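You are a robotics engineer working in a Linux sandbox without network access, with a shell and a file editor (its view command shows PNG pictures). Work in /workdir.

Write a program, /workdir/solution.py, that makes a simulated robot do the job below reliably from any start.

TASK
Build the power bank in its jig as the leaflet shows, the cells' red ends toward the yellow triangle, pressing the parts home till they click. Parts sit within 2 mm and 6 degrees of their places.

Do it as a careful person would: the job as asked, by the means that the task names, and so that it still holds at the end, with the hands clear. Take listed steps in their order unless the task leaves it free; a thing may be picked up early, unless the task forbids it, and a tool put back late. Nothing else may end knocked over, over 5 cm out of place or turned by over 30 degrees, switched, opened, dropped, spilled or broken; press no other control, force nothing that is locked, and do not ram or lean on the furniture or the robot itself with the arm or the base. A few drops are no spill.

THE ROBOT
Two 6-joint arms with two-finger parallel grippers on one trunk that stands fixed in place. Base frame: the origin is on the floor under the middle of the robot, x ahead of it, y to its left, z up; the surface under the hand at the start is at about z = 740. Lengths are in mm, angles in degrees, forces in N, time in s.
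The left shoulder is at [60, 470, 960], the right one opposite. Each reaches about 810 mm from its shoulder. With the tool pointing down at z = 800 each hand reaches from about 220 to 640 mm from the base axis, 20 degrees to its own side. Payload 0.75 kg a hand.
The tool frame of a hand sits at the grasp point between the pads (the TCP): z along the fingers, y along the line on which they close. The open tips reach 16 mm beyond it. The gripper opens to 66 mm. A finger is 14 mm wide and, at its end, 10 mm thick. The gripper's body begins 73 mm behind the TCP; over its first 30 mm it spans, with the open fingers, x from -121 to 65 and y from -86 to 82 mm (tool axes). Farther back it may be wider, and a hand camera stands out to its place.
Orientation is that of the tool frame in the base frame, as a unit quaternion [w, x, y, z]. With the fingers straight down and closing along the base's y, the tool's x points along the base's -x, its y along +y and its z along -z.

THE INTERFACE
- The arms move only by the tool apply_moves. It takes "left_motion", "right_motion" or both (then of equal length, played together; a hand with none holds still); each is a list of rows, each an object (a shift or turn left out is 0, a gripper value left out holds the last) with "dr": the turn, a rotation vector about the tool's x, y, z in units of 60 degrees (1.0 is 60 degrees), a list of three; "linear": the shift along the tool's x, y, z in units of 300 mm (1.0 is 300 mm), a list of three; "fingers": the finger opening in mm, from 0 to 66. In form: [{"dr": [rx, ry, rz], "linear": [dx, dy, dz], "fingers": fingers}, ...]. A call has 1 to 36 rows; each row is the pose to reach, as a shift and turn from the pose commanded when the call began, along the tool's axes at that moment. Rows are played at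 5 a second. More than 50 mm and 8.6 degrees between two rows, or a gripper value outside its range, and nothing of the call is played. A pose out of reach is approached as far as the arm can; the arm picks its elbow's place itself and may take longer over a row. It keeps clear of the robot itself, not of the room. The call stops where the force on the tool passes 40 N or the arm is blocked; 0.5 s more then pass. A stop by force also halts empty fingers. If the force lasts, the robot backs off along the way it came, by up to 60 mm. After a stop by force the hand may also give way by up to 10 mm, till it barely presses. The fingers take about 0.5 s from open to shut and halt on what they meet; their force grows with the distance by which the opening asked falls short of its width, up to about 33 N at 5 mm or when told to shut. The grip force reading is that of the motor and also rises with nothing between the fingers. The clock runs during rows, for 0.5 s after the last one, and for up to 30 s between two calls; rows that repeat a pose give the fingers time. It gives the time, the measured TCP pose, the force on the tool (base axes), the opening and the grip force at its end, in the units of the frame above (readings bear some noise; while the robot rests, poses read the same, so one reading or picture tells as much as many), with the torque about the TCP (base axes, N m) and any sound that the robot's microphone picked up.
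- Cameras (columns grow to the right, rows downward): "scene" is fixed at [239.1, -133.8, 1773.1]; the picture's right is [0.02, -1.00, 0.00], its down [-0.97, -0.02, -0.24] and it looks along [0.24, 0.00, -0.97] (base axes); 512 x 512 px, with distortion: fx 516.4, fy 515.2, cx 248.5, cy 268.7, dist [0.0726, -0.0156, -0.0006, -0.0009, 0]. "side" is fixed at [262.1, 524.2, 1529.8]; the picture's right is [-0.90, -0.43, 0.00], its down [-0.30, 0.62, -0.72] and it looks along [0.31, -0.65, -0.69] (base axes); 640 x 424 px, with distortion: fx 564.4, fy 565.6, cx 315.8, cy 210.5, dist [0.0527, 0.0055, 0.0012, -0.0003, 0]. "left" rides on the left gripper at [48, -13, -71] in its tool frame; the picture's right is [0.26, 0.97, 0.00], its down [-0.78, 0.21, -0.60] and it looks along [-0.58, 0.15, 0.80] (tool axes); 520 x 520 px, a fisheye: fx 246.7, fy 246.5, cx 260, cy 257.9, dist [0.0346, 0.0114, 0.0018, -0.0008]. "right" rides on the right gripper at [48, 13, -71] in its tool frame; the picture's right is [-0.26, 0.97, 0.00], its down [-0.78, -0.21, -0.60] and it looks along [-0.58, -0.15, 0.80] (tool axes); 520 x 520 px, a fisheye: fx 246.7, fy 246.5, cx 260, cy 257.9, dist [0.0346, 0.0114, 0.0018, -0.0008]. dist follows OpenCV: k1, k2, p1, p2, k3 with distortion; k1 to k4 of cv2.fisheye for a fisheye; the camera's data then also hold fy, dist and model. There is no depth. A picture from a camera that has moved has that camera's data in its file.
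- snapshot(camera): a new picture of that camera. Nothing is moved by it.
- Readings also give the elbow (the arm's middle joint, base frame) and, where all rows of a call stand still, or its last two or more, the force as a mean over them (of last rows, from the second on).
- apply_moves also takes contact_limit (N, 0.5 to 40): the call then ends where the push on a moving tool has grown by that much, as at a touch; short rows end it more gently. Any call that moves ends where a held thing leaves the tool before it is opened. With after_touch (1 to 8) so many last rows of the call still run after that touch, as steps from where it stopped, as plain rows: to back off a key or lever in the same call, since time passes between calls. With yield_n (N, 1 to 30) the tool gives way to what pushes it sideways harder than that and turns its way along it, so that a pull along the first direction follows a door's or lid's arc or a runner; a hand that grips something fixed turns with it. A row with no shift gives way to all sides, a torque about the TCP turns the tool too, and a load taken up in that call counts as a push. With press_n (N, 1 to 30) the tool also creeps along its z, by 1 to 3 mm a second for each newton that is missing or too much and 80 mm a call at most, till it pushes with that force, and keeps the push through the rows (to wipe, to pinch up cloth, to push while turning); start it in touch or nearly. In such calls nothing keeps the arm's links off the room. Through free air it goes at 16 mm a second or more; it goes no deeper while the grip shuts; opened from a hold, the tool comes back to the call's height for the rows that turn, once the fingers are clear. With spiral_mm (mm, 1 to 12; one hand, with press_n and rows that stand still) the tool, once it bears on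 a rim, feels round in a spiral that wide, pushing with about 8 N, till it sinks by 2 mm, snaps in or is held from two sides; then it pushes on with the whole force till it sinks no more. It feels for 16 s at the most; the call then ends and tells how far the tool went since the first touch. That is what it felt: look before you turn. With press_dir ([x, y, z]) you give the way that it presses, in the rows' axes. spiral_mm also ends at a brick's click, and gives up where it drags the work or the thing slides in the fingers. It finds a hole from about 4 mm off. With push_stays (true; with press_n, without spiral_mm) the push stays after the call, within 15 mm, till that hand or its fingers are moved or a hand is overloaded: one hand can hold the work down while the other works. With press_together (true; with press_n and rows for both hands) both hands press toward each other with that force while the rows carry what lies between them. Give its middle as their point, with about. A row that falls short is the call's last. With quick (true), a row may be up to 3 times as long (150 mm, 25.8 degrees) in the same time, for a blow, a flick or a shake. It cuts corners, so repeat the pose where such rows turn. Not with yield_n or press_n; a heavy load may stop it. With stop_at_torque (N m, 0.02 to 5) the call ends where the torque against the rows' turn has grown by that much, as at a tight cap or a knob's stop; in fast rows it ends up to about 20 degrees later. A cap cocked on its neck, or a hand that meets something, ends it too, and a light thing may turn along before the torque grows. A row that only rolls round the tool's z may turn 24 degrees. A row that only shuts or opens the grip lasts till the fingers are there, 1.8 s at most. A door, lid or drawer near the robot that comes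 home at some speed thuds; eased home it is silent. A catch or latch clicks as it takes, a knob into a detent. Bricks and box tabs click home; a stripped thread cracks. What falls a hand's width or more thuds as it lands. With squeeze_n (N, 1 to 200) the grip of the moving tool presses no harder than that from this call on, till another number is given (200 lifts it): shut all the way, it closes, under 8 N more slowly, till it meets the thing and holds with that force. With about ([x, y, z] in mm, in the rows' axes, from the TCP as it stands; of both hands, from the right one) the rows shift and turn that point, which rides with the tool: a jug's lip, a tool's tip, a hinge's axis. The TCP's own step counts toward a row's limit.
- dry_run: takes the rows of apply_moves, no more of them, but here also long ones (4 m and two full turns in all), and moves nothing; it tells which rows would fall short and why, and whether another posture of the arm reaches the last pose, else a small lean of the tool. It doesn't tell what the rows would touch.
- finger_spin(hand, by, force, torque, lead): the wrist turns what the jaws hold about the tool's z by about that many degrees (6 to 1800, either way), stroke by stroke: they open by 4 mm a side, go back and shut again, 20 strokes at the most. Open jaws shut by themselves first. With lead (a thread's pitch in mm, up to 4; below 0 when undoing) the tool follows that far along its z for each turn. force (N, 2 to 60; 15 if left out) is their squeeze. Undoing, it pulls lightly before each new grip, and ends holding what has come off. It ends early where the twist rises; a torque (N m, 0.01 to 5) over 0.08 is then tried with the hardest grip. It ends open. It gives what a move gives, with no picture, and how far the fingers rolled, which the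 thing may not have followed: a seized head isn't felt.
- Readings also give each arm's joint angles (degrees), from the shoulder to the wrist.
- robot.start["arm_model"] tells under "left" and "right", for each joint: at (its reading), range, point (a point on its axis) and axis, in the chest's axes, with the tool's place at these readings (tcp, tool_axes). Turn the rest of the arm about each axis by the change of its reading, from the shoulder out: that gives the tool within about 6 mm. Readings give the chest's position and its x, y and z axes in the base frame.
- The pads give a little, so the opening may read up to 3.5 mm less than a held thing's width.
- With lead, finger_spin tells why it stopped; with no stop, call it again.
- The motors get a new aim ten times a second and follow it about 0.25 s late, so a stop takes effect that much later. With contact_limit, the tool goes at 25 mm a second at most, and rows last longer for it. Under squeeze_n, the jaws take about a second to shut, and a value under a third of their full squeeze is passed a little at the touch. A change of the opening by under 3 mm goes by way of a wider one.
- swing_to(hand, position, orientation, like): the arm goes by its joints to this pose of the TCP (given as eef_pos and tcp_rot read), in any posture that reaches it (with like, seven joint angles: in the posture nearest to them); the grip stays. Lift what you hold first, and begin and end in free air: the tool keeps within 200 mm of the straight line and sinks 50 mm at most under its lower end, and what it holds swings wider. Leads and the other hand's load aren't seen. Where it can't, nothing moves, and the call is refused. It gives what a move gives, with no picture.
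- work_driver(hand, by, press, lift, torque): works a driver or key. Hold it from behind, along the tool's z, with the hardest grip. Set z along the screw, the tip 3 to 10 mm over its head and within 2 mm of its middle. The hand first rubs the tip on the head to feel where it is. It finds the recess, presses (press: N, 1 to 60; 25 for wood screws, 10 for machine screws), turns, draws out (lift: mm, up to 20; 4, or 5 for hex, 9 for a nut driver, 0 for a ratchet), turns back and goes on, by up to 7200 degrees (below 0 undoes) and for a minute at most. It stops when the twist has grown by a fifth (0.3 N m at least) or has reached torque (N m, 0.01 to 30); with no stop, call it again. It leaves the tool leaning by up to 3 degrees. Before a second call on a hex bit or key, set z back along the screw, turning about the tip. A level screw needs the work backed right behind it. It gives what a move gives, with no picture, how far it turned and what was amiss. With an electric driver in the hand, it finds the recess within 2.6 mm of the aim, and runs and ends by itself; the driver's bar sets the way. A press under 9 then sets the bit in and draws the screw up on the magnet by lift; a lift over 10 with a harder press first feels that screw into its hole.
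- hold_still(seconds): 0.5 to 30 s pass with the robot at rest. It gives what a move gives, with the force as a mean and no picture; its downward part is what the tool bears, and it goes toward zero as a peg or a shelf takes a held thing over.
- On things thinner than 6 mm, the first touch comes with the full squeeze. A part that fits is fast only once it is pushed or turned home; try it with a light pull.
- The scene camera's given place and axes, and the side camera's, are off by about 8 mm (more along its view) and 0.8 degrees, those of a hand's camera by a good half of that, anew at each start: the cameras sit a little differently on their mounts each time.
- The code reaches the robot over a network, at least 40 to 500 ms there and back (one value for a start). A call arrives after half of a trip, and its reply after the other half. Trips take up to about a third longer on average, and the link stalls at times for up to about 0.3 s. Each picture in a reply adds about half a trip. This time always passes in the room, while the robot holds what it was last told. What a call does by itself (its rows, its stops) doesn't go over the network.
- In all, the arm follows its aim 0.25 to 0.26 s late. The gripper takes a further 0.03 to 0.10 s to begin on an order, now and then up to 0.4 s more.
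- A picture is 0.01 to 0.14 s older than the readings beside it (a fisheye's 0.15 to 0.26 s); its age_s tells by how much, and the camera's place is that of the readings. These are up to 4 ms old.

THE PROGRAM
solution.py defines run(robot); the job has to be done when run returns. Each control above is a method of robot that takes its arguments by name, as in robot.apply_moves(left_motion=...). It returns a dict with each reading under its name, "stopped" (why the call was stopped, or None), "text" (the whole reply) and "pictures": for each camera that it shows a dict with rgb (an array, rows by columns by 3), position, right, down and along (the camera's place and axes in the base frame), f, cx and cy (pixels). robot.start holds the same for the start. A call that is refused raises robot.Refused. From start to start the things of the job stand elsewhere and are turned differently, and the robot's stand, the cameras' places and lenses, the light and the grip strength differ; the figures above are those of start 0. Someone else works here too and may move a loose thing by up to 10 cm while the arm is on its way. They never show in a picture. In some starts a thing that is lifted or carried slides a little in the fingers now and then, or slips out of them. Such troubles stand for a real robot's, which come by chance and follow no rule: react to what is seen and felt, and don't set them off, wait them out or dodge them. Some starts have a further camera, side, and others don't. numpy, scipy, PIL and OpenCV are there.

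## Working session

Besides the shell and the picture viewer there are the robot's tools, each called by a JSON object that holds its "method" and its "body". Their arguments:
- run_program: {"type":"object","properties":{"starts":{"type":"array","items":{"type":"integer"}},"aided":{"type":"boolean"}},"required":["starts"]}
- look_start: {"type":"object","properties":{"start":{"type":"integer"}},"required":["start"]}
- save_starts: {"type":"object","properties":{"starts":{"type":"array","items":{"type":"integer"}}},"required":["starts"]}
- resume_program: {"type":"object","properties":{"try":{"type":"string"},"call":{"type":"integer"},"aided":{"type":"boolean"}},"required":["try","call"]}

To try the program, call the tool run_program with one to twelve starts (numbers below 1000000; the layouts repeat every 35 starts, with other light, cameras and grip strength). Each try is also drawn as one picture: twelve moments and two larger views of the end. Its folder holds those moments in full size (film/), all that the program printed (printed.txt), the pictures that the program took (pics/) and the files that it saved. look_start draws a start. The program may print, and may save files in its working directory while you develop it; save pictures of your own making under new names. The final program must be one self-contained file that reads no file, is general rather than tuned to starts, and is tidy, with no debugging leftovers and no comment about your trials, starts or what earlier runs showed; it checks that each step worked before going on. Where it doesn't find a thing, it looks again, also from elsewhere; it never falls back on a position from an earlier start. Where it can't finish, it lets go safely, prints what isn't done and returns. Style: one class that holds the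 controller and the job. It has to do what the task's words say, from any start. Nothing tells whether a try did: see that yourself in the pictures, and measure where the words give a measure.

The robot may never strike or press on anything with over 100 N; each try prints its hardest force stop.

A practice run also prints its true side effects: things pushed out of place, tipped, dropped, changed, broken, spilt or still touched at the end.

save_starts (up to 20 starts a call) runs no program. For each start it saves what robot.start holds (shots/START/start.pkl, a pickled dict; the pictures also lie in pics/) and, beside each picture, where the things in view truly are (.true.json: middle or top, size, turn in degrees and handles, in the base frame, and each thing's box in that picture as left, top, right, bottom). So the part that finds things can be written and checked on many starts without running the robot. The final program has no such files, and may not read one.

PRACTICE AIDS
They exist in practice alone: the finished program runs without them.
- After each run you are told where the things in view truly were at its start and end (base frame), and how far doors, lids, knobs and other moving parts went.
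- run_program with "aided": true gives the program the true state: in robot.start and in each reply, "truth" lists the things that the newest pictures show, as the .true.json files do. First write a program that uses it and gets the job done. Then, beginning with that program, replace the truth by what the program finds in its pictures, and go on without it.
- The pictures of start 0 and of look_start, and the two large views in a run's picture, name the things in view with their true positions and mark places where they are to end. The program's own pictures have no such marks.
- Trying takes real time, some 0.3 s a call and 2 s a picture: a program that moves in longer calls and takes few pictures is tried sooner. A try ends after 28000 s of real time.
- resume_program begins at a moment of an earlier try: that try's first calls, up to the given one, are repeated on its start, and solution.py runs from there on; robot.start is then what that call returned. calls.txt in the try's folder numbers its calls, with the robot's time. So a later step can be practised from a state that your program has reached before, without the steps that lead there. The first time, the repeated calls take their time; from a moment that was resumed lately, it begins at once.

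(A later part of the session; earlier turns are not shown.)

```bash
cd /workdir && cat src/e_arms.py src/f_grips.py src/g_search.py
```

```text
# ----------------------------------------------------------------------- arms
# Joint angles are in degrees: waist, shoulder, elbow, swivel, pitch and roll.

LINK, CRANK, HAND, TIP = 300.0, 60.0, 200.0, 16.0
REACH = 591.0
JOINT_LOW = np.array([-120, -95, 10, -150, 12, -168])
JOINT_HIGH = np.array([120, 66, 165, 150, 121, 168])
STIFFNESS = np.array([100, 265, 227, 37, 37, 20]) * 1000 * DEG
FRICTION = np.array([0.09, 0.9, 0.3, 0.07, 0.14, 0.12])
DOWN = np.diag([-1.0, 1.0, -1.0, 1.0])


def tool_pose(shoulder, joints):
    waist, lift, elbow, swivel, pitch, roll = joints
    return (shift(*shoulder) @ turn(z=waist) @ turn(y=lift) @ shift(CRANK, 0, LINK) @ turn(y=elbow)
            @ shift(z=LINK) @ turn(z=swivel) @ turn(y=pitch) @ turn(z=roll) @ shift(z=HAND))


def joint_angles(shoulder, poses):
    """The joint angles for a tool pose, or for an array of them."""
    x, y, z = np.moveaxis(poses[..., :3, 3] - HAND * poses[..., :3, 2] - shoulder, -1, 0)
    upper, crank = np.hypot(LINK, CRANK), np.arctan2(CRANK, LINK)
    bend = np.arccos(np.clip((x * x + y * y + z * z - upper ** 2 - LINK ** 2) / (2 * upper * LINK), -1, 1))
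    lift = np.arctan2(np.hypot(x, y), z) - np.arctan2(LINK * np.sin(bend), upper + LINK * np.cos(bend))
    waist = np.arctan2(y, x)
    cosine, sine = np.cos(waist)[..., None], np.sin(waist)[..., None]
    out, aside = cosine * poses[..., 0, :] + sine * poses[..., 1, :], cosine * poses[..., 1, :] - sine * poses[..., 0, :]
    cosine, sine = np.cos(lift + bend)[..., None], np.sin(lift + bend)[..., None]
    across, along = cosine * out - sine * poses[..., 2, :], sine * out + cosine * poses[..., 2, :]
    return np.stack([waist, lift - crank, bend + crank, np.arctan2(aside[..., 2], across[..., 2]),
                     np.arccos(np.clip(along[..., 2], -1, 1)), np.arctan2(along[..., 1], -along[..., 0])], -1) / DEG


def within_reach(joints):
    least_elbow = 2 * np.arccos(REACH / (np.hypot(LINK, CRANK) + LINK)) + np.arctan2(CRANK, LINK)
    return (joints[..., 2] * DEG > least_elbow) & ((joints > JOINT_LOW) & (joints < JOINT_HIGH)).all(-1)


def droop(joints):
    """How far the motors must aim beyond the joints to bear the arm's weight."""
    upper, fore = np.sin(np.cumsum(joints[1:3]) * DEG)
    return np.array([0, -0.5 - 0.72 * upper - 0.54 * fore, -0.4 * fore, 0, 0, 0])


def joint_errors(calibration, joints):
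    """How far the links stand off their motors: a constant, and a sag under their own weight."""
    upper, fore, hand = np.moveaxis(np.sin(np.cumsum(joints[..., [1, 2, 4]], -1) * DEG), -1, 0)
    errors = np.zeros_like(joints) + calibration[:6]
    errors[..., [1, 2, 4]] += calibration[6:9] * np.stack([(upper + fore) / 2 - 0.7, fore - 0.8, hand], -1)
    return errors


def camera_mount(side, calibration):
    """The pose of a hand's camera in the tool frame; side is 1 on the left and -1 on the right."""
    axes = np.array([[0.2558 * side, 0.9667, 0], [-0.776, 0.2049 * side, -0.5965], [-0.5765, 0.1532 * side, 0.8026]])
    place = np.array([48, -13 * side, -71]) + calibration[9:12]
    return camera_pose(dict(right=axes[0], down=axes[1], along=axes[2], position=place)) @ turn(*calibration[12:15])


def read_pose(reply, name):
    w, *axis = unit(np.array(reply[name + "_tcp_rot"], float))
    return twist([*reply[name + "_eef_pos"], *(unit(np.array(axis)) * 2 * np.arctan2(np.linalg.norm(axis), w))])


def quaternion(pose):
    rotation = untwist(pose)[3:]
    angle = np.linalg.norm(rotation)
    return [float(value) for value in (np.cos(angle / 2), *(unit(rotation) * np.sin(angle / 2)))]


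def finger_bodies(tool, gap):
    """The two wedges, followed by the two bulks."""
    return [body(FINGERS[side][piece], tool @ shift(y=side * gap / 2)) for piece in (0, 1) for side in (1, -1)]


# ---------------------------------------------------------------------- grips

def skin(corners, spacing):
    """Points all over a solid with eight corners."""
    corners = corners.reshape(2, 2, 2, 3)
    counts = [int(np.linalg.norm(np.diff(corners, axis=axis), axis=-1).max() / spacing) + 2 for axis in range(3)]
    shares = np.array(list(product(*[np.linspace(0, 1, count) for count in counts])))
    shares = shares[((shares == 0) | (shares == 1)).any(1)]
    return np.einsum("in,jn,kn,ijkl->nl", *[np.array([1 - share, share]) for share in shares.T], corners)


WEDGE = np.where(box(0, 1, 0, 1, 0, 1)[:, 2:], box(-1, 9, 0.4, 2, 0, TIP), box(-18.7, 18.9, 4.9, 23.6, -34, 0))
FINGER_SKIN = np.vstack([skin(box(-7, 7, 0, 10, 13, TIP), 1.8), skin(box(-7, 7, 0, 10, -8, 10), 3.6), skin(WEDGE, 5)])
HAND_SKIN = np.vstack([skin(solid, 12) for solid in (
    box(-40, 40, -86, 86, -110, -73), box(30, 65, -33, 33, -100, -62), box(-121, -40, -36, 36, -120, -73),
    box(-22, 29, -50, 50, -73, -38))])
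CORNER, GRAIN = np.array([160.0, -520.0]), 0.5
MARGINS = (0.5, 1.5, 3.5, 8.0)


def relief_of(bodies):
    """Height maps of bodies, each grown sideways by one of the margins."""
    heights = np.full((1320, 1840), TABLE, np.float32)
    for thing in bodies:
        model, (rot, place) = thing.model, (thing.pose[:3, :3], thing.pose[:3, 3])
        for corners, planes in zip(model.solids, np.split(model.planes, model.starts[1:])):
            corners, normals = apply(thing.pose, corners), planes[:, :3] @ rot.T
            cells = np.round((corners[:, :2] - CORNER) / GRAIN).astype(np.int32)
            low, high = np.clip(cells.min(0), 0, heights.shape), np.clip(cells.max(0) + 1, 0, heights.shape)
            if (high <= low).any() or corners[:, 2].max() <= TABLE:
                continue
            x, y = (CORNER[axis] + GRAIN * np.arange(low[axis], high[axis]) for axis in (0, 1))
            top = np.full(high - low, corners[:, 2].max())
            for normal, offset in zip(normals, planes[:, 3] - normals @ place):
                if normal[2] > 0.1:
                    top = np.minimum(top, -(offset + normal[0] * x[:, None] + normal[1] * y) / normal[2])
            covered = cv2.fillConvexPoly(np.zeros(top.shape, np.uint8), cv2.convexHull((cells - low)[:, ::-1].copy()), 1)
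            window = heights[low[0]:high[0], low[1]:high[1]]
            np.maximum(window, top * covered, out=window, casting="unsafe")
    return [cv2.dilate(heights, np.ones((int(2 * margin / GRAIN) + 1,) * 2, np.uint8)) for margin in MARGINS]


def overlap(maps, points):
    """For each height map, how far the points must rise to be above it."""
    cells = np.clip(((points[:, :2] - CORNER) / GRAIN + 0.5).astype(int), 0, np.array(maps[0].shape) - 1)
    return np.array([(heights[cells[:, 0], cells[:, 1]] - points[:, 2]).max() for heights in maps])


def finger_overlap(relief, tool, gap):
    fingers = FINGER_SKIN + (0, gap / 2, 0)
    return overlap(relief[:3], apply(tool, np.vstack([fingers, fingers * (1, -1, 1)])))


def hand_overlap(relief, tool):
    return overlap(relief[3:], apply(tool, HAND_SKIN))[0] + 4


def grips(width, yaw, point, depth, cost=0.0, narrow=False, pitches=(0, 8, 16, 24, 32)):
    """Ways to pinch a part at a point, which the pads cover by depth.

    With yaw 0 the fingers close along the part's y. A narrow feature is taken with the
    lower corner of leaning pads.
    """
    found = []
    for flip, pitch in product((0, 180), sorted({sign * pitch for pitch in pitches for sign in (1, -1)})):
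        touch = np.array([np.sign(-pitch) * (6.5 - depth) * narrow, 0, TIP - depth])
        pose = shift(*point) @ turn(z=yaw + flip) @ DOWN @ turn(y=pitch) @ shift(*-touch)
        found.append(Record(pose=pose, width=width, touch=touch, cost=cost))
    return found


def kind(name, model, colour, ways, twins=(np.eye(4),)):
    """A kind of part; twins are the turns that leave it as it is."""
    return Record(name=name, model=model, colour=colour, grips=ways, twins=np.array(twins), costs=np.array([way.cost for way in ways]),
                  tools=np.array([[twin @ way.pose for twin in twins] for way in ways]))


PANEL_GRIPS = grips(6, 90, (0, 0, 7), 2.2) + grips(38.7, 0, (0, 0, 6), 2.5, 3, True)
KINDS = {entry.name: entry for entry in (
    kind("lower shell", LOWER_SHELL, RUST, [way for x in (0, -25, -50) for way in grips(47.8, 0, (x, 0, -1), 4, (x / 25) ** 2)]),
    kind("cell", CELL, GREEN, [way for x in (0, 10, -10, 20, -20) for way in grips(18, 0, (x, 0, 0), 2.5, abs(x) / 8)],
         [turn(x=roll) for roll in (0, 8, -8, 16, -16, 24, -24, 32, -32)]),
    kind("charge board", CHARGE_BOARD, NAVY, [way for yaw in (90, 60, 120, 30, 150, 0)
                                        for way in grips(4.4, yaw, (0, -12, 1.2), 1.4, 0, True)]),
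    kind("indicator", INDICATOR, WHITE, grips(20, 0, (0, 0, 2), 2.2, 0, True) + grips(12, 90, (0, 0, 2), 2.2, 0, True)),
    kind("button", BUTTON, BLACK, grips(9, 0, (0, 0, 5), 2.2, 0, True), [turn(z=yaw) for yaw in range(0, 360, 15)]),
    kind("torch panel", TORCH_PANEL, WHITE, PANEL_GRIPS),
    kind("port panel", PORT_PANEL, BLACK, PANEL_GRIPS),
    kind("upper shell", UPPER_SHELL, ORANGE, [way for x in (0, -25, -50) for way in grips(47.8, 0, (x, 0, 0.5), 3.5, (x / 25) ** 2)]),
    kind("window", WINDOW, BLACK, grips(17, 90, (0, 0, 0.9), 1.3, 0, True) + grips(25, 0, (0, 0, 0.9), 1.3, 0, True)))}

# The leaflet's steps: each part with the place of its middle above the lower shell's underside.
STEPS = (("lower shell", 0, 0, 6.7), ("cell", -23.1, 11, 11), ("cell", 45.4, 11, 11), ("cell", -23.1, -11, 11),
         ("cell", 45.4, -11, 11), ("charge board", -69.2, 0, 10.2), ("indicator", -69.2, 6.85, 14.1),
         ("button", -69.2, -12, 16.8), ("torch panel", 84.7, 0, 11.3), ("port panel", -84.7, 0, 11.3),
         ("upper shell", 0, 0, 16.6), ("window", -69.2, 6.85, 21.7))
BED = 19.4

# Where the parts board has stands for parts.
STANDS = {"lower shell": (-52, 108), "upper shell": (-52, 28), "charge board": (100, 108), "indicator": (100, 50),
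          "window": (100, -40)}


def stand_of(name):
    return shift(*STANDS[name], CRADLES.high[2] - KINDS[name].model.low[2])


# --------------------------------------------------------------------- search

def level_grid(pose, length, width, grain):
    """Points that cover a rectangle around a pose, row by row along its x."""
    x, y = np.meshgrid(np.arange(-length / 2, length / 2, grain), np.arange(-width / 2, width / 2, grain), indexing="ij")
    return apply(pose, np.stack([x, y, 0 * x], -1))


def rendered(bodies, origin, grid):
    """The colours that bodies show from an origin toward a grid of points, and which body shows them."""
    _, colours, owners = cast(bodies, origin, unit(grid - origin).reshape(-1, 3))
    return colours.reshape(grid.shape).astype(np.float32), owners.reshape(grid.shape[:2])


def spot_fixture(view, bodies):
    """The pose on the table in which bodies given about the origin best match a picture, and how well."""
    length, width, _ = 2 * bodies[0].model.high + 32
    patch = level_grid(np.eye(4), length, width, 4)
    pattern = rendered(bodies + [body(DESK, shift(-700, 0, -TABLE))], 1e4 * UP, patch)[0] @ OPPONENT.T
    tones, best = cv2.GaussianBlur(view.tones, None, 0.8), (0.0, None)
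    for yaw in range(0, 360, 4):
        grid = level_grid(shift(450, 0, TABLE + 10) @ turn(z=yaw), 860, 860, 4)
        scores = cv2.matchTemplate(sample(tones, project(view, grid)), pattern, cv2.TM_CCOEFF_NORMED)
        cell = np.unravel_index(scores.argmax(), scores.shape)
        if scores[cell] > best[0]:
            best = scores[cell], shift(*grid[cell][:2], TABLE) @ turn(z=yaw) @ shift(*-patch[0, 0])
    return best


def unhidden(view):
    """The mask of a picture's pixels that are not taken up by the fingers."""
    mask = view.usable.copy()
    for finger in view.fingers:
        for corners in finger.model.solids:
            between = (corners[:, None] + corners).reshape(-1, 3) / 2
            cv2.fillConvexPoly(mask, cv2.convexHull(project(view, apply(finger.pose, between)).astype(np.int32)), 0)
    return cv2.erode(mask, np.ones((9, 9), np.uint8))


def rough_fit(view, bodies):
    """The motion that lays the colours of bodies, and of the table around them, on a picture."""
    origin, mask = view.pose[:3, 3], unhidden(view).astype(np.float32)
    grid = np.vstack([level_grid(thing.pose, *(2 * thing.model.high[:2] + 50), 6).reshape(-1, 3) for thing in bodies[:2]])
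    rays = unit(grid - origin)
    depth, colours, _ = cast(bodies, origin, rays)
    points, expected = origin + depth[:, None] * rays, colours @ OPPONENT.T
    weights = (100 / depth) ** 2
    handle = shift(*np.average(points, 0, weights))
    tones = cv2.GaussianBlur(view.tones, None, 1.5)

    def likeness(step):
        pixels = project(view, apply(handle @ twist(step) @ inverse(handle), points))[None]
        share = weights * sample(mask, pixels)[0] + 1e-9
        first, second = (values - np.average(values, 0, share) for values in (sample(tones, pixels)[0], expected))
        return share @ (first * second).sum(1) / np.sqrt(share @ (first ** 2).sum(1) * (share @ (second ** 2).sum(1)) + 1e-9)

    step = max((np.array([x, y, 0, 0, 0, 0.0]) for x, y in product(range(-36, 37, 12), repeat=2)), key=likeness)
    best = likeness(step)
    for size in (6, 6, 6, 3, 3, 3, 3, 1.5, 1.5, 1.5, 1.5, 0.7, 0.7, 0.7):
        for change in np.vstack([np.eye(6), -np.eye(6)]) * size * spread(1, 1, 1, 0.4, 0.4, 0.4):
            score = likeness(step + change)
            if score > best:
                step, best = step + change, score
    return handle @ twist(step) @ inverse(handle)


def plan_view(view, scenery, grid):
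    """A picture laid on a level grid, in the models' light, beside what the known things would show there."""
    expected, owners = rendered(scenery, view.pose[:3, 3], grid)
    pixels = project(view, grid)
    seen, visible = sample(view.rgb, pixels).astype(np.float32), sample(unhidden(view), pixels, cv2.INTER_NEAREST) > 0
    ground = [visible & np.isin(owners, [i for i, thing in enumerate(scenery) if thing.model is model])
              for model in (DESK, TRAY)]
    ratio = seen / np.maximum(expected, 1)
    wood = ground[0] & (seen[..., 0] > 1.2 * seen[..., 2]) & (seen[..., 0] > seen[..., 1])
    gain = np.median(ratio[wood if wood.sum() > 500 else visible], 0)
    if ground[1].sum() > 500:
        expected[ground[1]] *= np.median(ratio[ground[1]], 0) / gain
    return Record(seen=seen / gain, expected=expected, visible=visible, ground=ground[0] | ground[1], grid=grid)


def evidence(plan, colour):
    """How far each point of a plan view has changed toward a colour, from 0 to 1."""
    change, toward = (plan.seen - plan.expected) @ OPPONENT.T, (np.float32(colour) - plan.expected) @ OPPONENT.T
    size = np.maximum(np.linalg.norm(toward, axis=-1), 30)
    share = (change * toward).sum(-1) / size ** 2
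    aside = np.linalg.norm(change - share[..., None] * toward, axis=-1) / size
    return np.clip(np.minimum(share, 1.1) - 0.8 * aside, 0, 1) * plan.visible


def regions(plan, mask, closing, area):
    """The outlines, in the base frame, of the large convex regions of a mask."""
    mask = cv2.morphologyEx(mask.astype(np.uint8), cv2.MORPH_OPEN, np.ones((3, 3), np.uint8))
    mask = cv2.morphologyEx(mask, cv2.MORPH_CLOSE, np.ones((closing, closing), np.uint8))
    contours = [c for c in cv2.findContours(mask, cv2.RETR_EXTERNAL, cv2.CHAIN_APPROX_SIMPLE)[0] if cv2.contourArea(c) > area]
    return [plan.grid[tuple(cv2.approxPolyDP(cv2.convexHull(c), 2, True)[:, 0, ::-1].T)][:, :2] for c in contours]


def prism(corners, bottom, top):
    return np.array([(x, y, z) for x, y in corners for z in (bottom, top)])


def obstacles_in(plan):
    """The leaflets, which lean back from their front edges, and other boards with things on them."""
    found = []
    for corners in regions(plan, evidence(plan, PAPER) > 0.4, 5, 2500):
        sides = np.roll(corners, -1, 0) - corners
        backs = unit(np.stack([-sides[:, 1], sides[:, 0]], 1))
        backs *= np.sign(((corners.mean(0) - corners) * backs).sum(1))[:, None]
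        front = (np.linalg.norm(sides, axis=1) * backs[:, 0] ** 3).argmax()
        edge = np.array([corners[front], corners[front] + sides[front]])
        solid = np.vstack([prism(edge, TABLE, TABLE + 2), prism(edge + 175 * backs[front], TABLE, TABLE + 245)])
        found.append(body(shape((PAPER, solid)), np.eye(4)))
    for corners in regions(plan, evidence(plan, BLUE) > 0.6, 9, 3000):
        middle, size, angle = cv2.minAreaRect(corners.astype(np.float32))
        load = cv2.boxPoints((middle, np.maximum(np.subtract(size, 46), 10), angle))
        rim = cv2.boxPoints((middle, size, angle))
        found.append(body(shape((BLUE, prism(rim, TABLE, TABLE + 5)), (GREY, prism(load, TABLE, TABLE + 25))), np.eye(4)))
    return found


def candidates(plan, sort, count):
    """The likeliest places of a kind of part in a plan view, each with the direction of its longest side."""
    grain = np.linalg.norm(plan.grid[1, 0] - plan.grid[0, 0])
    signs = evidence(plan, sort.colour)
    length, width = np.sort(sort.model.high[:2] - sort.model.low[:2])[::-1] / grain
    reach = int(length / 2 + 9 / grain)
    x, y = np.indices((2 * reach + 1,) * 2) - reach
    scores = []
    for yaw in np.arange(0, 180, 10) * DEG:
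        along, across = np.abs(x * np.cos(yaw) + y * np.sin(yaw)), np.abs(y * np.cos(yaw) - x * np.sin(yaw))
        beyond = np.maximum(along - length / 2, across - width / 2) * grain
        inside, around = beyond < 0, (beyond > 2) & (beyond < 8)
        scores.append(cv2.filter2D(signs, -1, inside / inside.sum() - 0.6 * around / around.sum()))
    yaws, scores, found = 10 * np.argmax(scores, 0), np.max(scores, 0), []
    for _ in range(count):
        cell = np.unravel_index(scores.argmax(), scores.shape)
        if scores[cell] > 0.12:
            found.append(Record(pose=shift(*plan.grid[cell]) @ turn(z=yaws[cell]), score=scores[cell]))
        scores[np.linalg.norm(plan.grid - plan.grid[cell], axis=-1) < max(length * grain * 0.6, 14)] = 0
    return found
```

```bash
cd /workdir && cat src/h_control.py src/i_sight.py
```

```text
# ------------------------------------------------------------ controller and job

CALIBRATION_SPREAD = np.r_[1.5, 2, 2, 2.5, 2.5, 2.5, 1, 1, 1, 4, 4, 4, 0.6, 0.6, 0.6]
CRUISE = 850.0
DETOUR_COST = 4.0


class Mishap(Exception):
    """A step did not go as planned."""


class PowerBankBuilder:
    """Drives the two arms and does the job."""

    def __init__(self, robot):
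        self.robot = robot
        self.left, self.right = self.arms = [self.new_arm("left", 1, 0), self.new_arm("right", -1, 15)]
        self.jig = Record(name="jig", model=JIG, pose=None, slots=slice(30, 33))
        self.tray = Record(name="parts board", model=TRAY, pose=None, slots=slice(33, 36))
        self.state = np.zeros(36)
        self.covariance = np.diag(np.r_[CALIBRATION_SPREAD, CALIBRATION_SPREAD, 20, 20, 3, 20, 20, 3] ** 2)
        self.parts = [Record(name=name, kind=KINDS[name], model=KINDS[name].model, seat=shift(*place), pose=None,
                             done=False, in_hand=None, grip=None) for name, *place in STEPS]
        self.obstacles, self.views, self.clicks = [], [], 0
        self.note(robot.start)

    def new_arm(self, name, side, first_slot):
        start = self.robot.start
        shoulder = np.round(np.add(start["arm_model"][name]["point"][1], start["chest position"]))
        return Record(name=name, side=side, shoulder=shoulder, slots=slice(first_slot, first_slot + 15),
                      command=read_pose(start, name), joints=None, gap=66.0, force=None, held=None, parked=False,
                      lead=np.zeros(6), bias=np.zeros(6))

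    # ------------------------------------------------------------------ motion

    def note(self, reply):
        """Takes over the readings of a reply."""
        self.clicks += "snap" in str(reply.get("heard"))
        for arm in self.arms:
            if arm.name + "_eef_pos" in reply:
                arm.joints = joint_angles(arm.shoulder, read_pose(reply, arm.name))
                arm.gap, arm.force = reply[arm.name + "_finger_gap"], np.array(reply[arm.name + "_force"])
        return reply

    def hand(self, arm, joints=None, state=None):
        """Where the tool truly is."""
        joints = arm.joints if joints is None else joints
        calibration = (self.state if state is None else state)[arm.slots]
        return tool_pose(arm.shoulder, joints + joint_errors(calibration, joints))

    def solve(self, arm, pose):
        """The motor angles that truly bring the tool to a pose."""
        links = joint_angles(arm.shoulder, pose)
        calibration = self.state[arm.slots]
        return links - joint_errors(calibration, links - joint_errors(calibration, links))

    def reaches(self, arm, pose):
        return within_reach(self.solve(arm, pose))

    def aim(self, arm, joints):
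        """The command under which the motors come to rest at these angles."""
        return joints + droop(joints) + FRICTION * arm.lead + arm.bias

    def synchronise(self, arm):
        """Gives the arm an absolute command, from which the relative ones are reckoned."""
        arm.lead, arm.bias = np.zeros(6), np.zeros(6)
        arm.command = tool_pose(arm.shoulder, self.aim(arm, arm.joints))
        try:
            self.note(self.robot.swing_to(hand=arm.name, position=arm.command[:3, 3].tolist(),
                                          orientation=quaternion(arm.command)))
        except self.robot.Refused:
            pass

    def play(self, arm, aims, gap=None, **options):
        """Commands the motors through a list of joint angles."""
        path = [arm.command]
        for aim in aims:
            last = path[-1]
            step = untwist(inverse(last) @ tool_pose(arm.shoulder, aim))
            count = int(max(np.linalg.norm(step[:3]) / 46, np.linalg.norm(step[3:]) / DEG / 8)) + 1
            path += [last @ twist(step * (index + 1) / count) for index in range(count)]
        for begin in range(1, len(path), 20):
            poses = path[begin:begin + 20]
            steps = [untwist(inverse(arm.command) @ pose) for pose in poses]
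            rows = [dict(linear=(step[:3] / 300).tolist(), dr=(step[3:] / DEG / 60).tolist()) for step in steps]
            if gap is not None:
                rows = [dict(row, fingers=float(gap)) for row in rows]
            reply = self.note(self.robot.apply_moves(**{arm.name + "_motion": rows}, **options))
            arm.command = poses[-1]
            if reply["stopped"]:
                arm.command = read_pose(reply, arm.name)
                raise Mishap(f"the {arm.name} arm was stopped: {reply['stopped']}")

    def glide(self, arm, path, gap=None, free=True, holds=1):
        """Follows joint angles, leading each motor by its friction; in free air it learns what is missing."""
        aims, last = [], arm.joints
        for joints in path:
            arm.lead = np.clip(arm.lead + (joints - last) / 0.005, -1, 1)
            aims.append(self.aim(arm, joints))
            last = joints
        self.play(arm, aims + aims[-1:] * holds, gap)
        if free:
            arm.bias = arm.bias + 0.45 * np.clip(last - arm.joints, -3, 3)
            if np.abs(arm.bias).max() > 1.8:
                self.synchronise(arm)

    def line(self, arm, start, goal, stride):
        """Joint angles along which the tool goes straight, while its roll joint turns evenly."""
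        first, last = self.hand(arm, start), self.hand(arm, goal)
        lean = np.arccos(np.clip(first[:3, 2] @ last[:3, 2], -1, 1)) / DEG
        swing = np.abs(goal - start)[[0, 3, 5]].sum() + lean
        count = int(np.ceil(max(np.linalg.norm((last - first)[:3, 3]) / stride, swing / 6.5, 1)))
        path = []
        for share in np.arange(1, count + 1) / count:
            pose = self.hand(arm, start + share * (goal - start))
            pose[:3, 3] = (first + share * (last - first))[:3, 3]
            joints = self.solve(arm, pose)
            path.append(joints if joints[2] > min(start[2], goal[2]) - 3 else start + share * (goal - start))
        return path

    def move(self, arm, *poses, stride=35.0, gap=None, free=True):
        path, start = [], arm.joints
        for pose in poses:
            path += self.line(arm, start, self.solve(arm, pose), stride)
            start = path[-1]
        self.glide(arm, path, gap, free, holds=2)

    def swing_in(self, arm, pose, point, rise=5.0, free=True):
        """Comes down on a pose slowly, rocking about a point of the tool so that no joint sticks."""
        pivot = shift(*apply(pose, point)) @ turn(z=self.solve(arm, pose)[0])
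        start = self.solve(arm, shift(z=rise) @ pivot @ turn(x=1.1, y=-1.1) @ inverse(pivot) @ pose)
        path = self.line(arm, arm.joints, start, 3.0) + self.line(arm, start, self.solve(arm, pose), rise / 7.5)
        self.glide(arm, path, free=free, holds=3)

    def miss(self, arm, pose, point):
        """How far a point of the tool is from where a pose has it."""
        return apply(self.hand(arm), point) - apply(pose, point)

    def settle(self, arm, pose, point, tolerance, tries=6):
        """Swings in until a point of the tool is in its place."""
        for _ in range(tries):
            if np.linalg.norm(self.miss(arm, pose, point) * (1, 1, 0.6)) < tolerance:
                return True
            self.swing_in(arm, pose, point)
            tolerance *= 1.1
        return False

    def above(self, arm, pose):
        """A pose at cruising height over another, drawn in toward the shoulder as far as needed."""
        inward = unit((arm.shoulder - pose[:3, 3]) * (1, 1, 0))
        for step in range(0, 120, 10):
            raised = shift(*(step * inward + UP * max(CRUISE - pose[2, 3], 0))) @ pose
            if self.reaches(arm, raised):
                break
        return raised

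    def travel(self, arm, pose, gap=None):
        """Goes up, across and down to a pose."""
        here = self.hand(arm)
        if np.hypot(*(pose - here)[:2, 3]) < 15 and np.linalg.norm(untwist(inverse(here) @ pose)[3:]) < 10 * DEG:
            self.move(arm, pose, stride=12, gap=gap)
        else:
            self.move(arm, self.above(arm, here), self.above(arm, pose), pose, stride=30, gap=gap)

    def park(self, arm):
        if not arm.parked:
            self.travel(arm, shift(300, arm.side * 530, 900) @ DOWN)
            arm.parked = True

    def take_turn(self, arm):
        """Gets the other arm out of the way."""
        self.park(self.right if arm is self.left else self.left)
        arm.parked = False

    def set_gap(self, arm, gap, **options):
        self.play(arm, [joint_angles(arm.shoulder, arm.command)] * 3, gap, **options)

    def push(self, arm, pose, point, force):
        """Bears down with a point of the tool, which is kept over the place that a pose gives it."""
        joints = self.solve(arm, shift(z=self.miss(arm, pose, point)[2]) @ pose)
        heights = np.array([apply(self.hand(arm, joints + step), point)[2] for step in np.eye(7, 6) * 0.01])
        wind = (heights[6] - heights[:6]) * force / (0.01 * DEG) / STIFFNESS
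        arm.lead = np.clip(wind / 0.1, -1, 1)
        start, goal = joint_angles(arm.shoulder, arm.command), self.aim(arm, joints) + wind
        self.play(arm, [start + (goal - start) * share for share in (0.3, 0.6, 0.8, 1, 1, 1)])

    def relax(self, arm):
        arm.lead = np.zeros(6)
        self.play(arm, [self.aim(arm, arm.joints)])

    # ------------------------------------------------------------------- sight

    def scenery(self, *without):
        """The bodies of all things whose place is known."""
        things = [thing for thing in [self.jig, self.tray] + self.parts
                  if thing.pose is not None and not any(thing is other for other in without)]
        fixed = [body(CRADLES, self.tray.pose), body(DESK, np.eye(4))]
        return [body(thing.model, thing.pose) for thing in things] + self.obstacles + fixed

    def aim_view(self, arm, view):
        """Gives a hand camera's picture the pose that the calibration has for it."""
        tool = self.hand(arm, view.joints)
        view.pose = tool @ camera_mount(arm.side, self.state[arm.slots])
        view.fingers = finger_bodies(tool, view.gap)
        if arm.held:
            arm.held.pose = tool @ arm.held.in_hand

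    def snapshot(self, arm):
        view = view_of(self.note(self.robot.snapshot(camera=arm.name))["pictures"][arm.name])
        rows, columns = np.indices(view.usable.shape)
        view.usable[(np.hypot(columns - view.centre[0], rows - view.centre[1]) > 285) | (rows > 450)] = 0
        view.joints, view.gap = arm.joints, arm.gap
        self.aim_view(arm, view)
        return view

    def landmark_pose(self, landmark, state):
        x, y, yaw = state[landmark.slots]
        return shift(x, y, TABLE) @ turn(z=yaw)

    def learn(self, view, found, predict, floor):
        """Kalman update by a fit; predict gives the fitted thing in the camera's frame for a state."""
        handle = inverse(view.pose) @ found.handle @ twist(found.step)
        seen = inverse(view.pose) @ found.motion @ view.pose @ predict(self.state)
        damping = np.linalg.inv(np.eye(6) + found.information * floor ** 2)
        information, pull = damping @ found.information, damping @ found.pull
        prior, state = np.linalg.inv(self.covariance), self.state.copy()

        def offset(values):
            return untwist(inverse(handle) @ predict(values) @ inverse(seen) @ handle)

        for _ in range(2):
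            now = offset(state)
            slopes = np.array([offset(state + step) - now for step in np.eye(len(state)) * 0.01]).T / 0.01
            covariance = np.linalg.inv(prior + slopes.T @ information @ slopes)
            state = state + covariance @ (slopes.T @ (pull - information @ now) - prior @ (state - self.state))
        self.state, self.covariance = state, (covariance + covariance.T) / 2
        for landmark in (self.jig, self.tray):
            if landmark.pose is not None:
                landmark.pose = self.landmark_pose(landmark, state)

    def calibrate_mount(self, arm, views):
        """Finds where the camera sits from the fingers, which stay sharp in the mean of several pictures."""
        def mount(state):
            return camera_mount(arm.side, state[arm.slots])

        view = Record(**vars(views[0]))
        view.tones, view.pose, view.fingers = np.mean([v.tones for v in views], 0), mount(self.state), []
        fingers = finger_bodies(np.eye(4), np.mean([v.gap for v in views]))
        trials = [fit([view], fingers[:2], fingers[2:] + [body(BACKDROP, np.eye(4))], shift(z=TIP),
                      spread(5, 5, 5, 0.5, 0.5, 0.5), 12, (8, 5, 3, 2), np.r_[depth * view.pose[:3, 2], 0, 0, 0])
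                  for depth in (0, -5, 5, -10, 10)]
        found = max(trials, key=lambda trial: trial.score)
        if found.score > 0.8:
            self.learn(view, found, lambda state: inverse(mount(state)), spread(0.12, 0.12, 0.2, 0.4, 0.4, 0.3))
        return found.score > 0.8

    def register(self, arm, view, landmark, guess=np.eye(4)):
        """Fits the jig or the parts board in a picture and refines the calibration by it."""
        group = [body(landmark.model, guess @ landmark.pose)]
        others = [body(thing.model, guess @ thing.pose) for thing in self.scenery(landmark)]
        edges = outline(view, group, others)
        if edges.weight.sum() < 50:
            return False
        handle = shift(*np.average(edges.points, 0, np.linalg.norm(edges.points - view.pose[:3, 3], axis=1) ** -2))
        found = fit([view], group, others, handle, spread(3, 3, 3, 1, 1, 1), 0, (6, 4, 3, 2), rigid=True)
        if found.score < 0.6:
            return False

        def predict(state):
            camera = self.hand(arm, view.joints, state) @ camera_mount(arm.side, state[arm.slots])
            return inverse(camera) @ self.landmark_pose(landmark, state)

        found.motion = found.motion @ guess
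        self.learn(view, found, predict, spread(0.4, 0.4, 0.5, 0.2, 0.2, 0.15))
        self.aim_view(arm, view)
        return True

    def look(self, arm):
        """A picture of a hand's camera, calibrated by the jig and the parts board in it."""
        view = self.snapshot(arm)
        for landmark in (self.jig, self.tray):
            self.register(arm, view, landmark)
        return view

    def viewpoint(self, arm, point, yaw):
        """A tool pose at a point, turned by yaw and leaning no more than the reach asks; None if out of reach."""
        outward = turn(z=np.arctan2(*(point - arm.shoulder)[1::-1]) / DEG)
        for lean in range(0, 45, 5):
            pose = shift(*point) @ outward @ turn(y=-lean) @ inverse(outward) @ turn(z=yaw) @ DOWN
            if np.isfinite(self.strain(arm, pose)):
                return pose
        return None

    def overview(self):
        """A picture of the scene camera with both arms out of the way."""
        for arm in self.arms:
            self.park(arm)
        return view_of(self.robot.snapshot(camera="scene")["pictures"]["scene"])

    def find_fixtures(self, view):
        """Finds the jig and the parts board, up to the error in the camera's place, which both share."""
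        stocked = [body(KINDS[name].model, stand_of(name)) for name in STANDS]
        for landmark, extras in ((self.tray, stocked), (self.jig, [])):
            score, pose = spot_fixture(view, [body(landmark.model, np.eye(4))] + extras)
            if score < 0.55:
                raise Mishap(f"the {landmark.name} is not to be seen")
            others = [body(thing.model, pose @ thing.pose) for thing in extras] + [body(DESK, np.eye(4))]
            pose = fit([view], [body(landmark.model, pose)], others, pose, spread(5, 5, 0.1, 0.1, 0.1, 3), 0,
                       (4, 3, 2), rigid=True).motion @ pose
            self.state[landmark.slots] = *pose[:2, 3], heading(pose)
            landmark.pose = self.landmark_pose(landmark, self.state)
        x, y = (self.jig.pose - self.tray.pose)[:2, 3] * DEG
        shared = np.array([[1, 0, -y], [0, 1, x], [0, 0, 1], [1, 0, 0], [0, 1, 0], [0, 0, 1]]) * (15, 15, 1.5)
        self.covariance[30:, 30:] = shared @ shared.T + np.diag([2, 2, 0.7] * 2) ** 2
        for part in self.parts:
            if part.name in STANDS:
                part.pose = self.tray.pose @ stand_of(part.name)

    def calibrate(self, arm, views, landmarks):
        """Calibrates an arm by its pictures; tells in how many of them the first landmark was found."""
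        for first in (1, 0):
            self.calibrate_mount(arm, views[first::2])
        found = 0
        for view in views:
            for landmark in landmarks:
                self.aim_view(arm, view)
                guess = rough_fit(view, self.scenery()) if found < 4 else np.eye(4)
                found += self.register(arm, view, landmark, guess) and landmark is landmarks[0]
                for part in self.parts:
                    if part.name in STANDS:
                        part.pose = self.tray.pose @ stand_of(part.name)
        return found

    def survey(self, arm, landmarks, stops):
        """Takes pictures from several stops, each an offset from the first landmark and a yaw."""
        self.take_turn(arm)
        views = []
        for *offset, yaw in stops:
            pose = self.viewpoint(arm, landmarks[0].pose[:3, 3] + offset, yaw)
            if pose is not None:
                self.travel(arm, pose, (66, 24)[len(views) % 2])
                views.append(self.snapshot(arm))
        return self.calibrate(arm, views, landmarks), views

    def align(self, view):
        """Corrects the pose of a fixed camera by the jig and the parts board."""
        group = [body(landmark.model, landmark.pose) for landmark in (self.jig, self.tray)]
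        found = fit([view], group, self.scenery(self.jig, self.tray), view.pose, spread(8, 8, 12, 1, 1, 1.5), 40,
                    (4, 3, 2), rigid=True)
        view.pose = inverse(found.motion) @ view.pose
        return found.score
```

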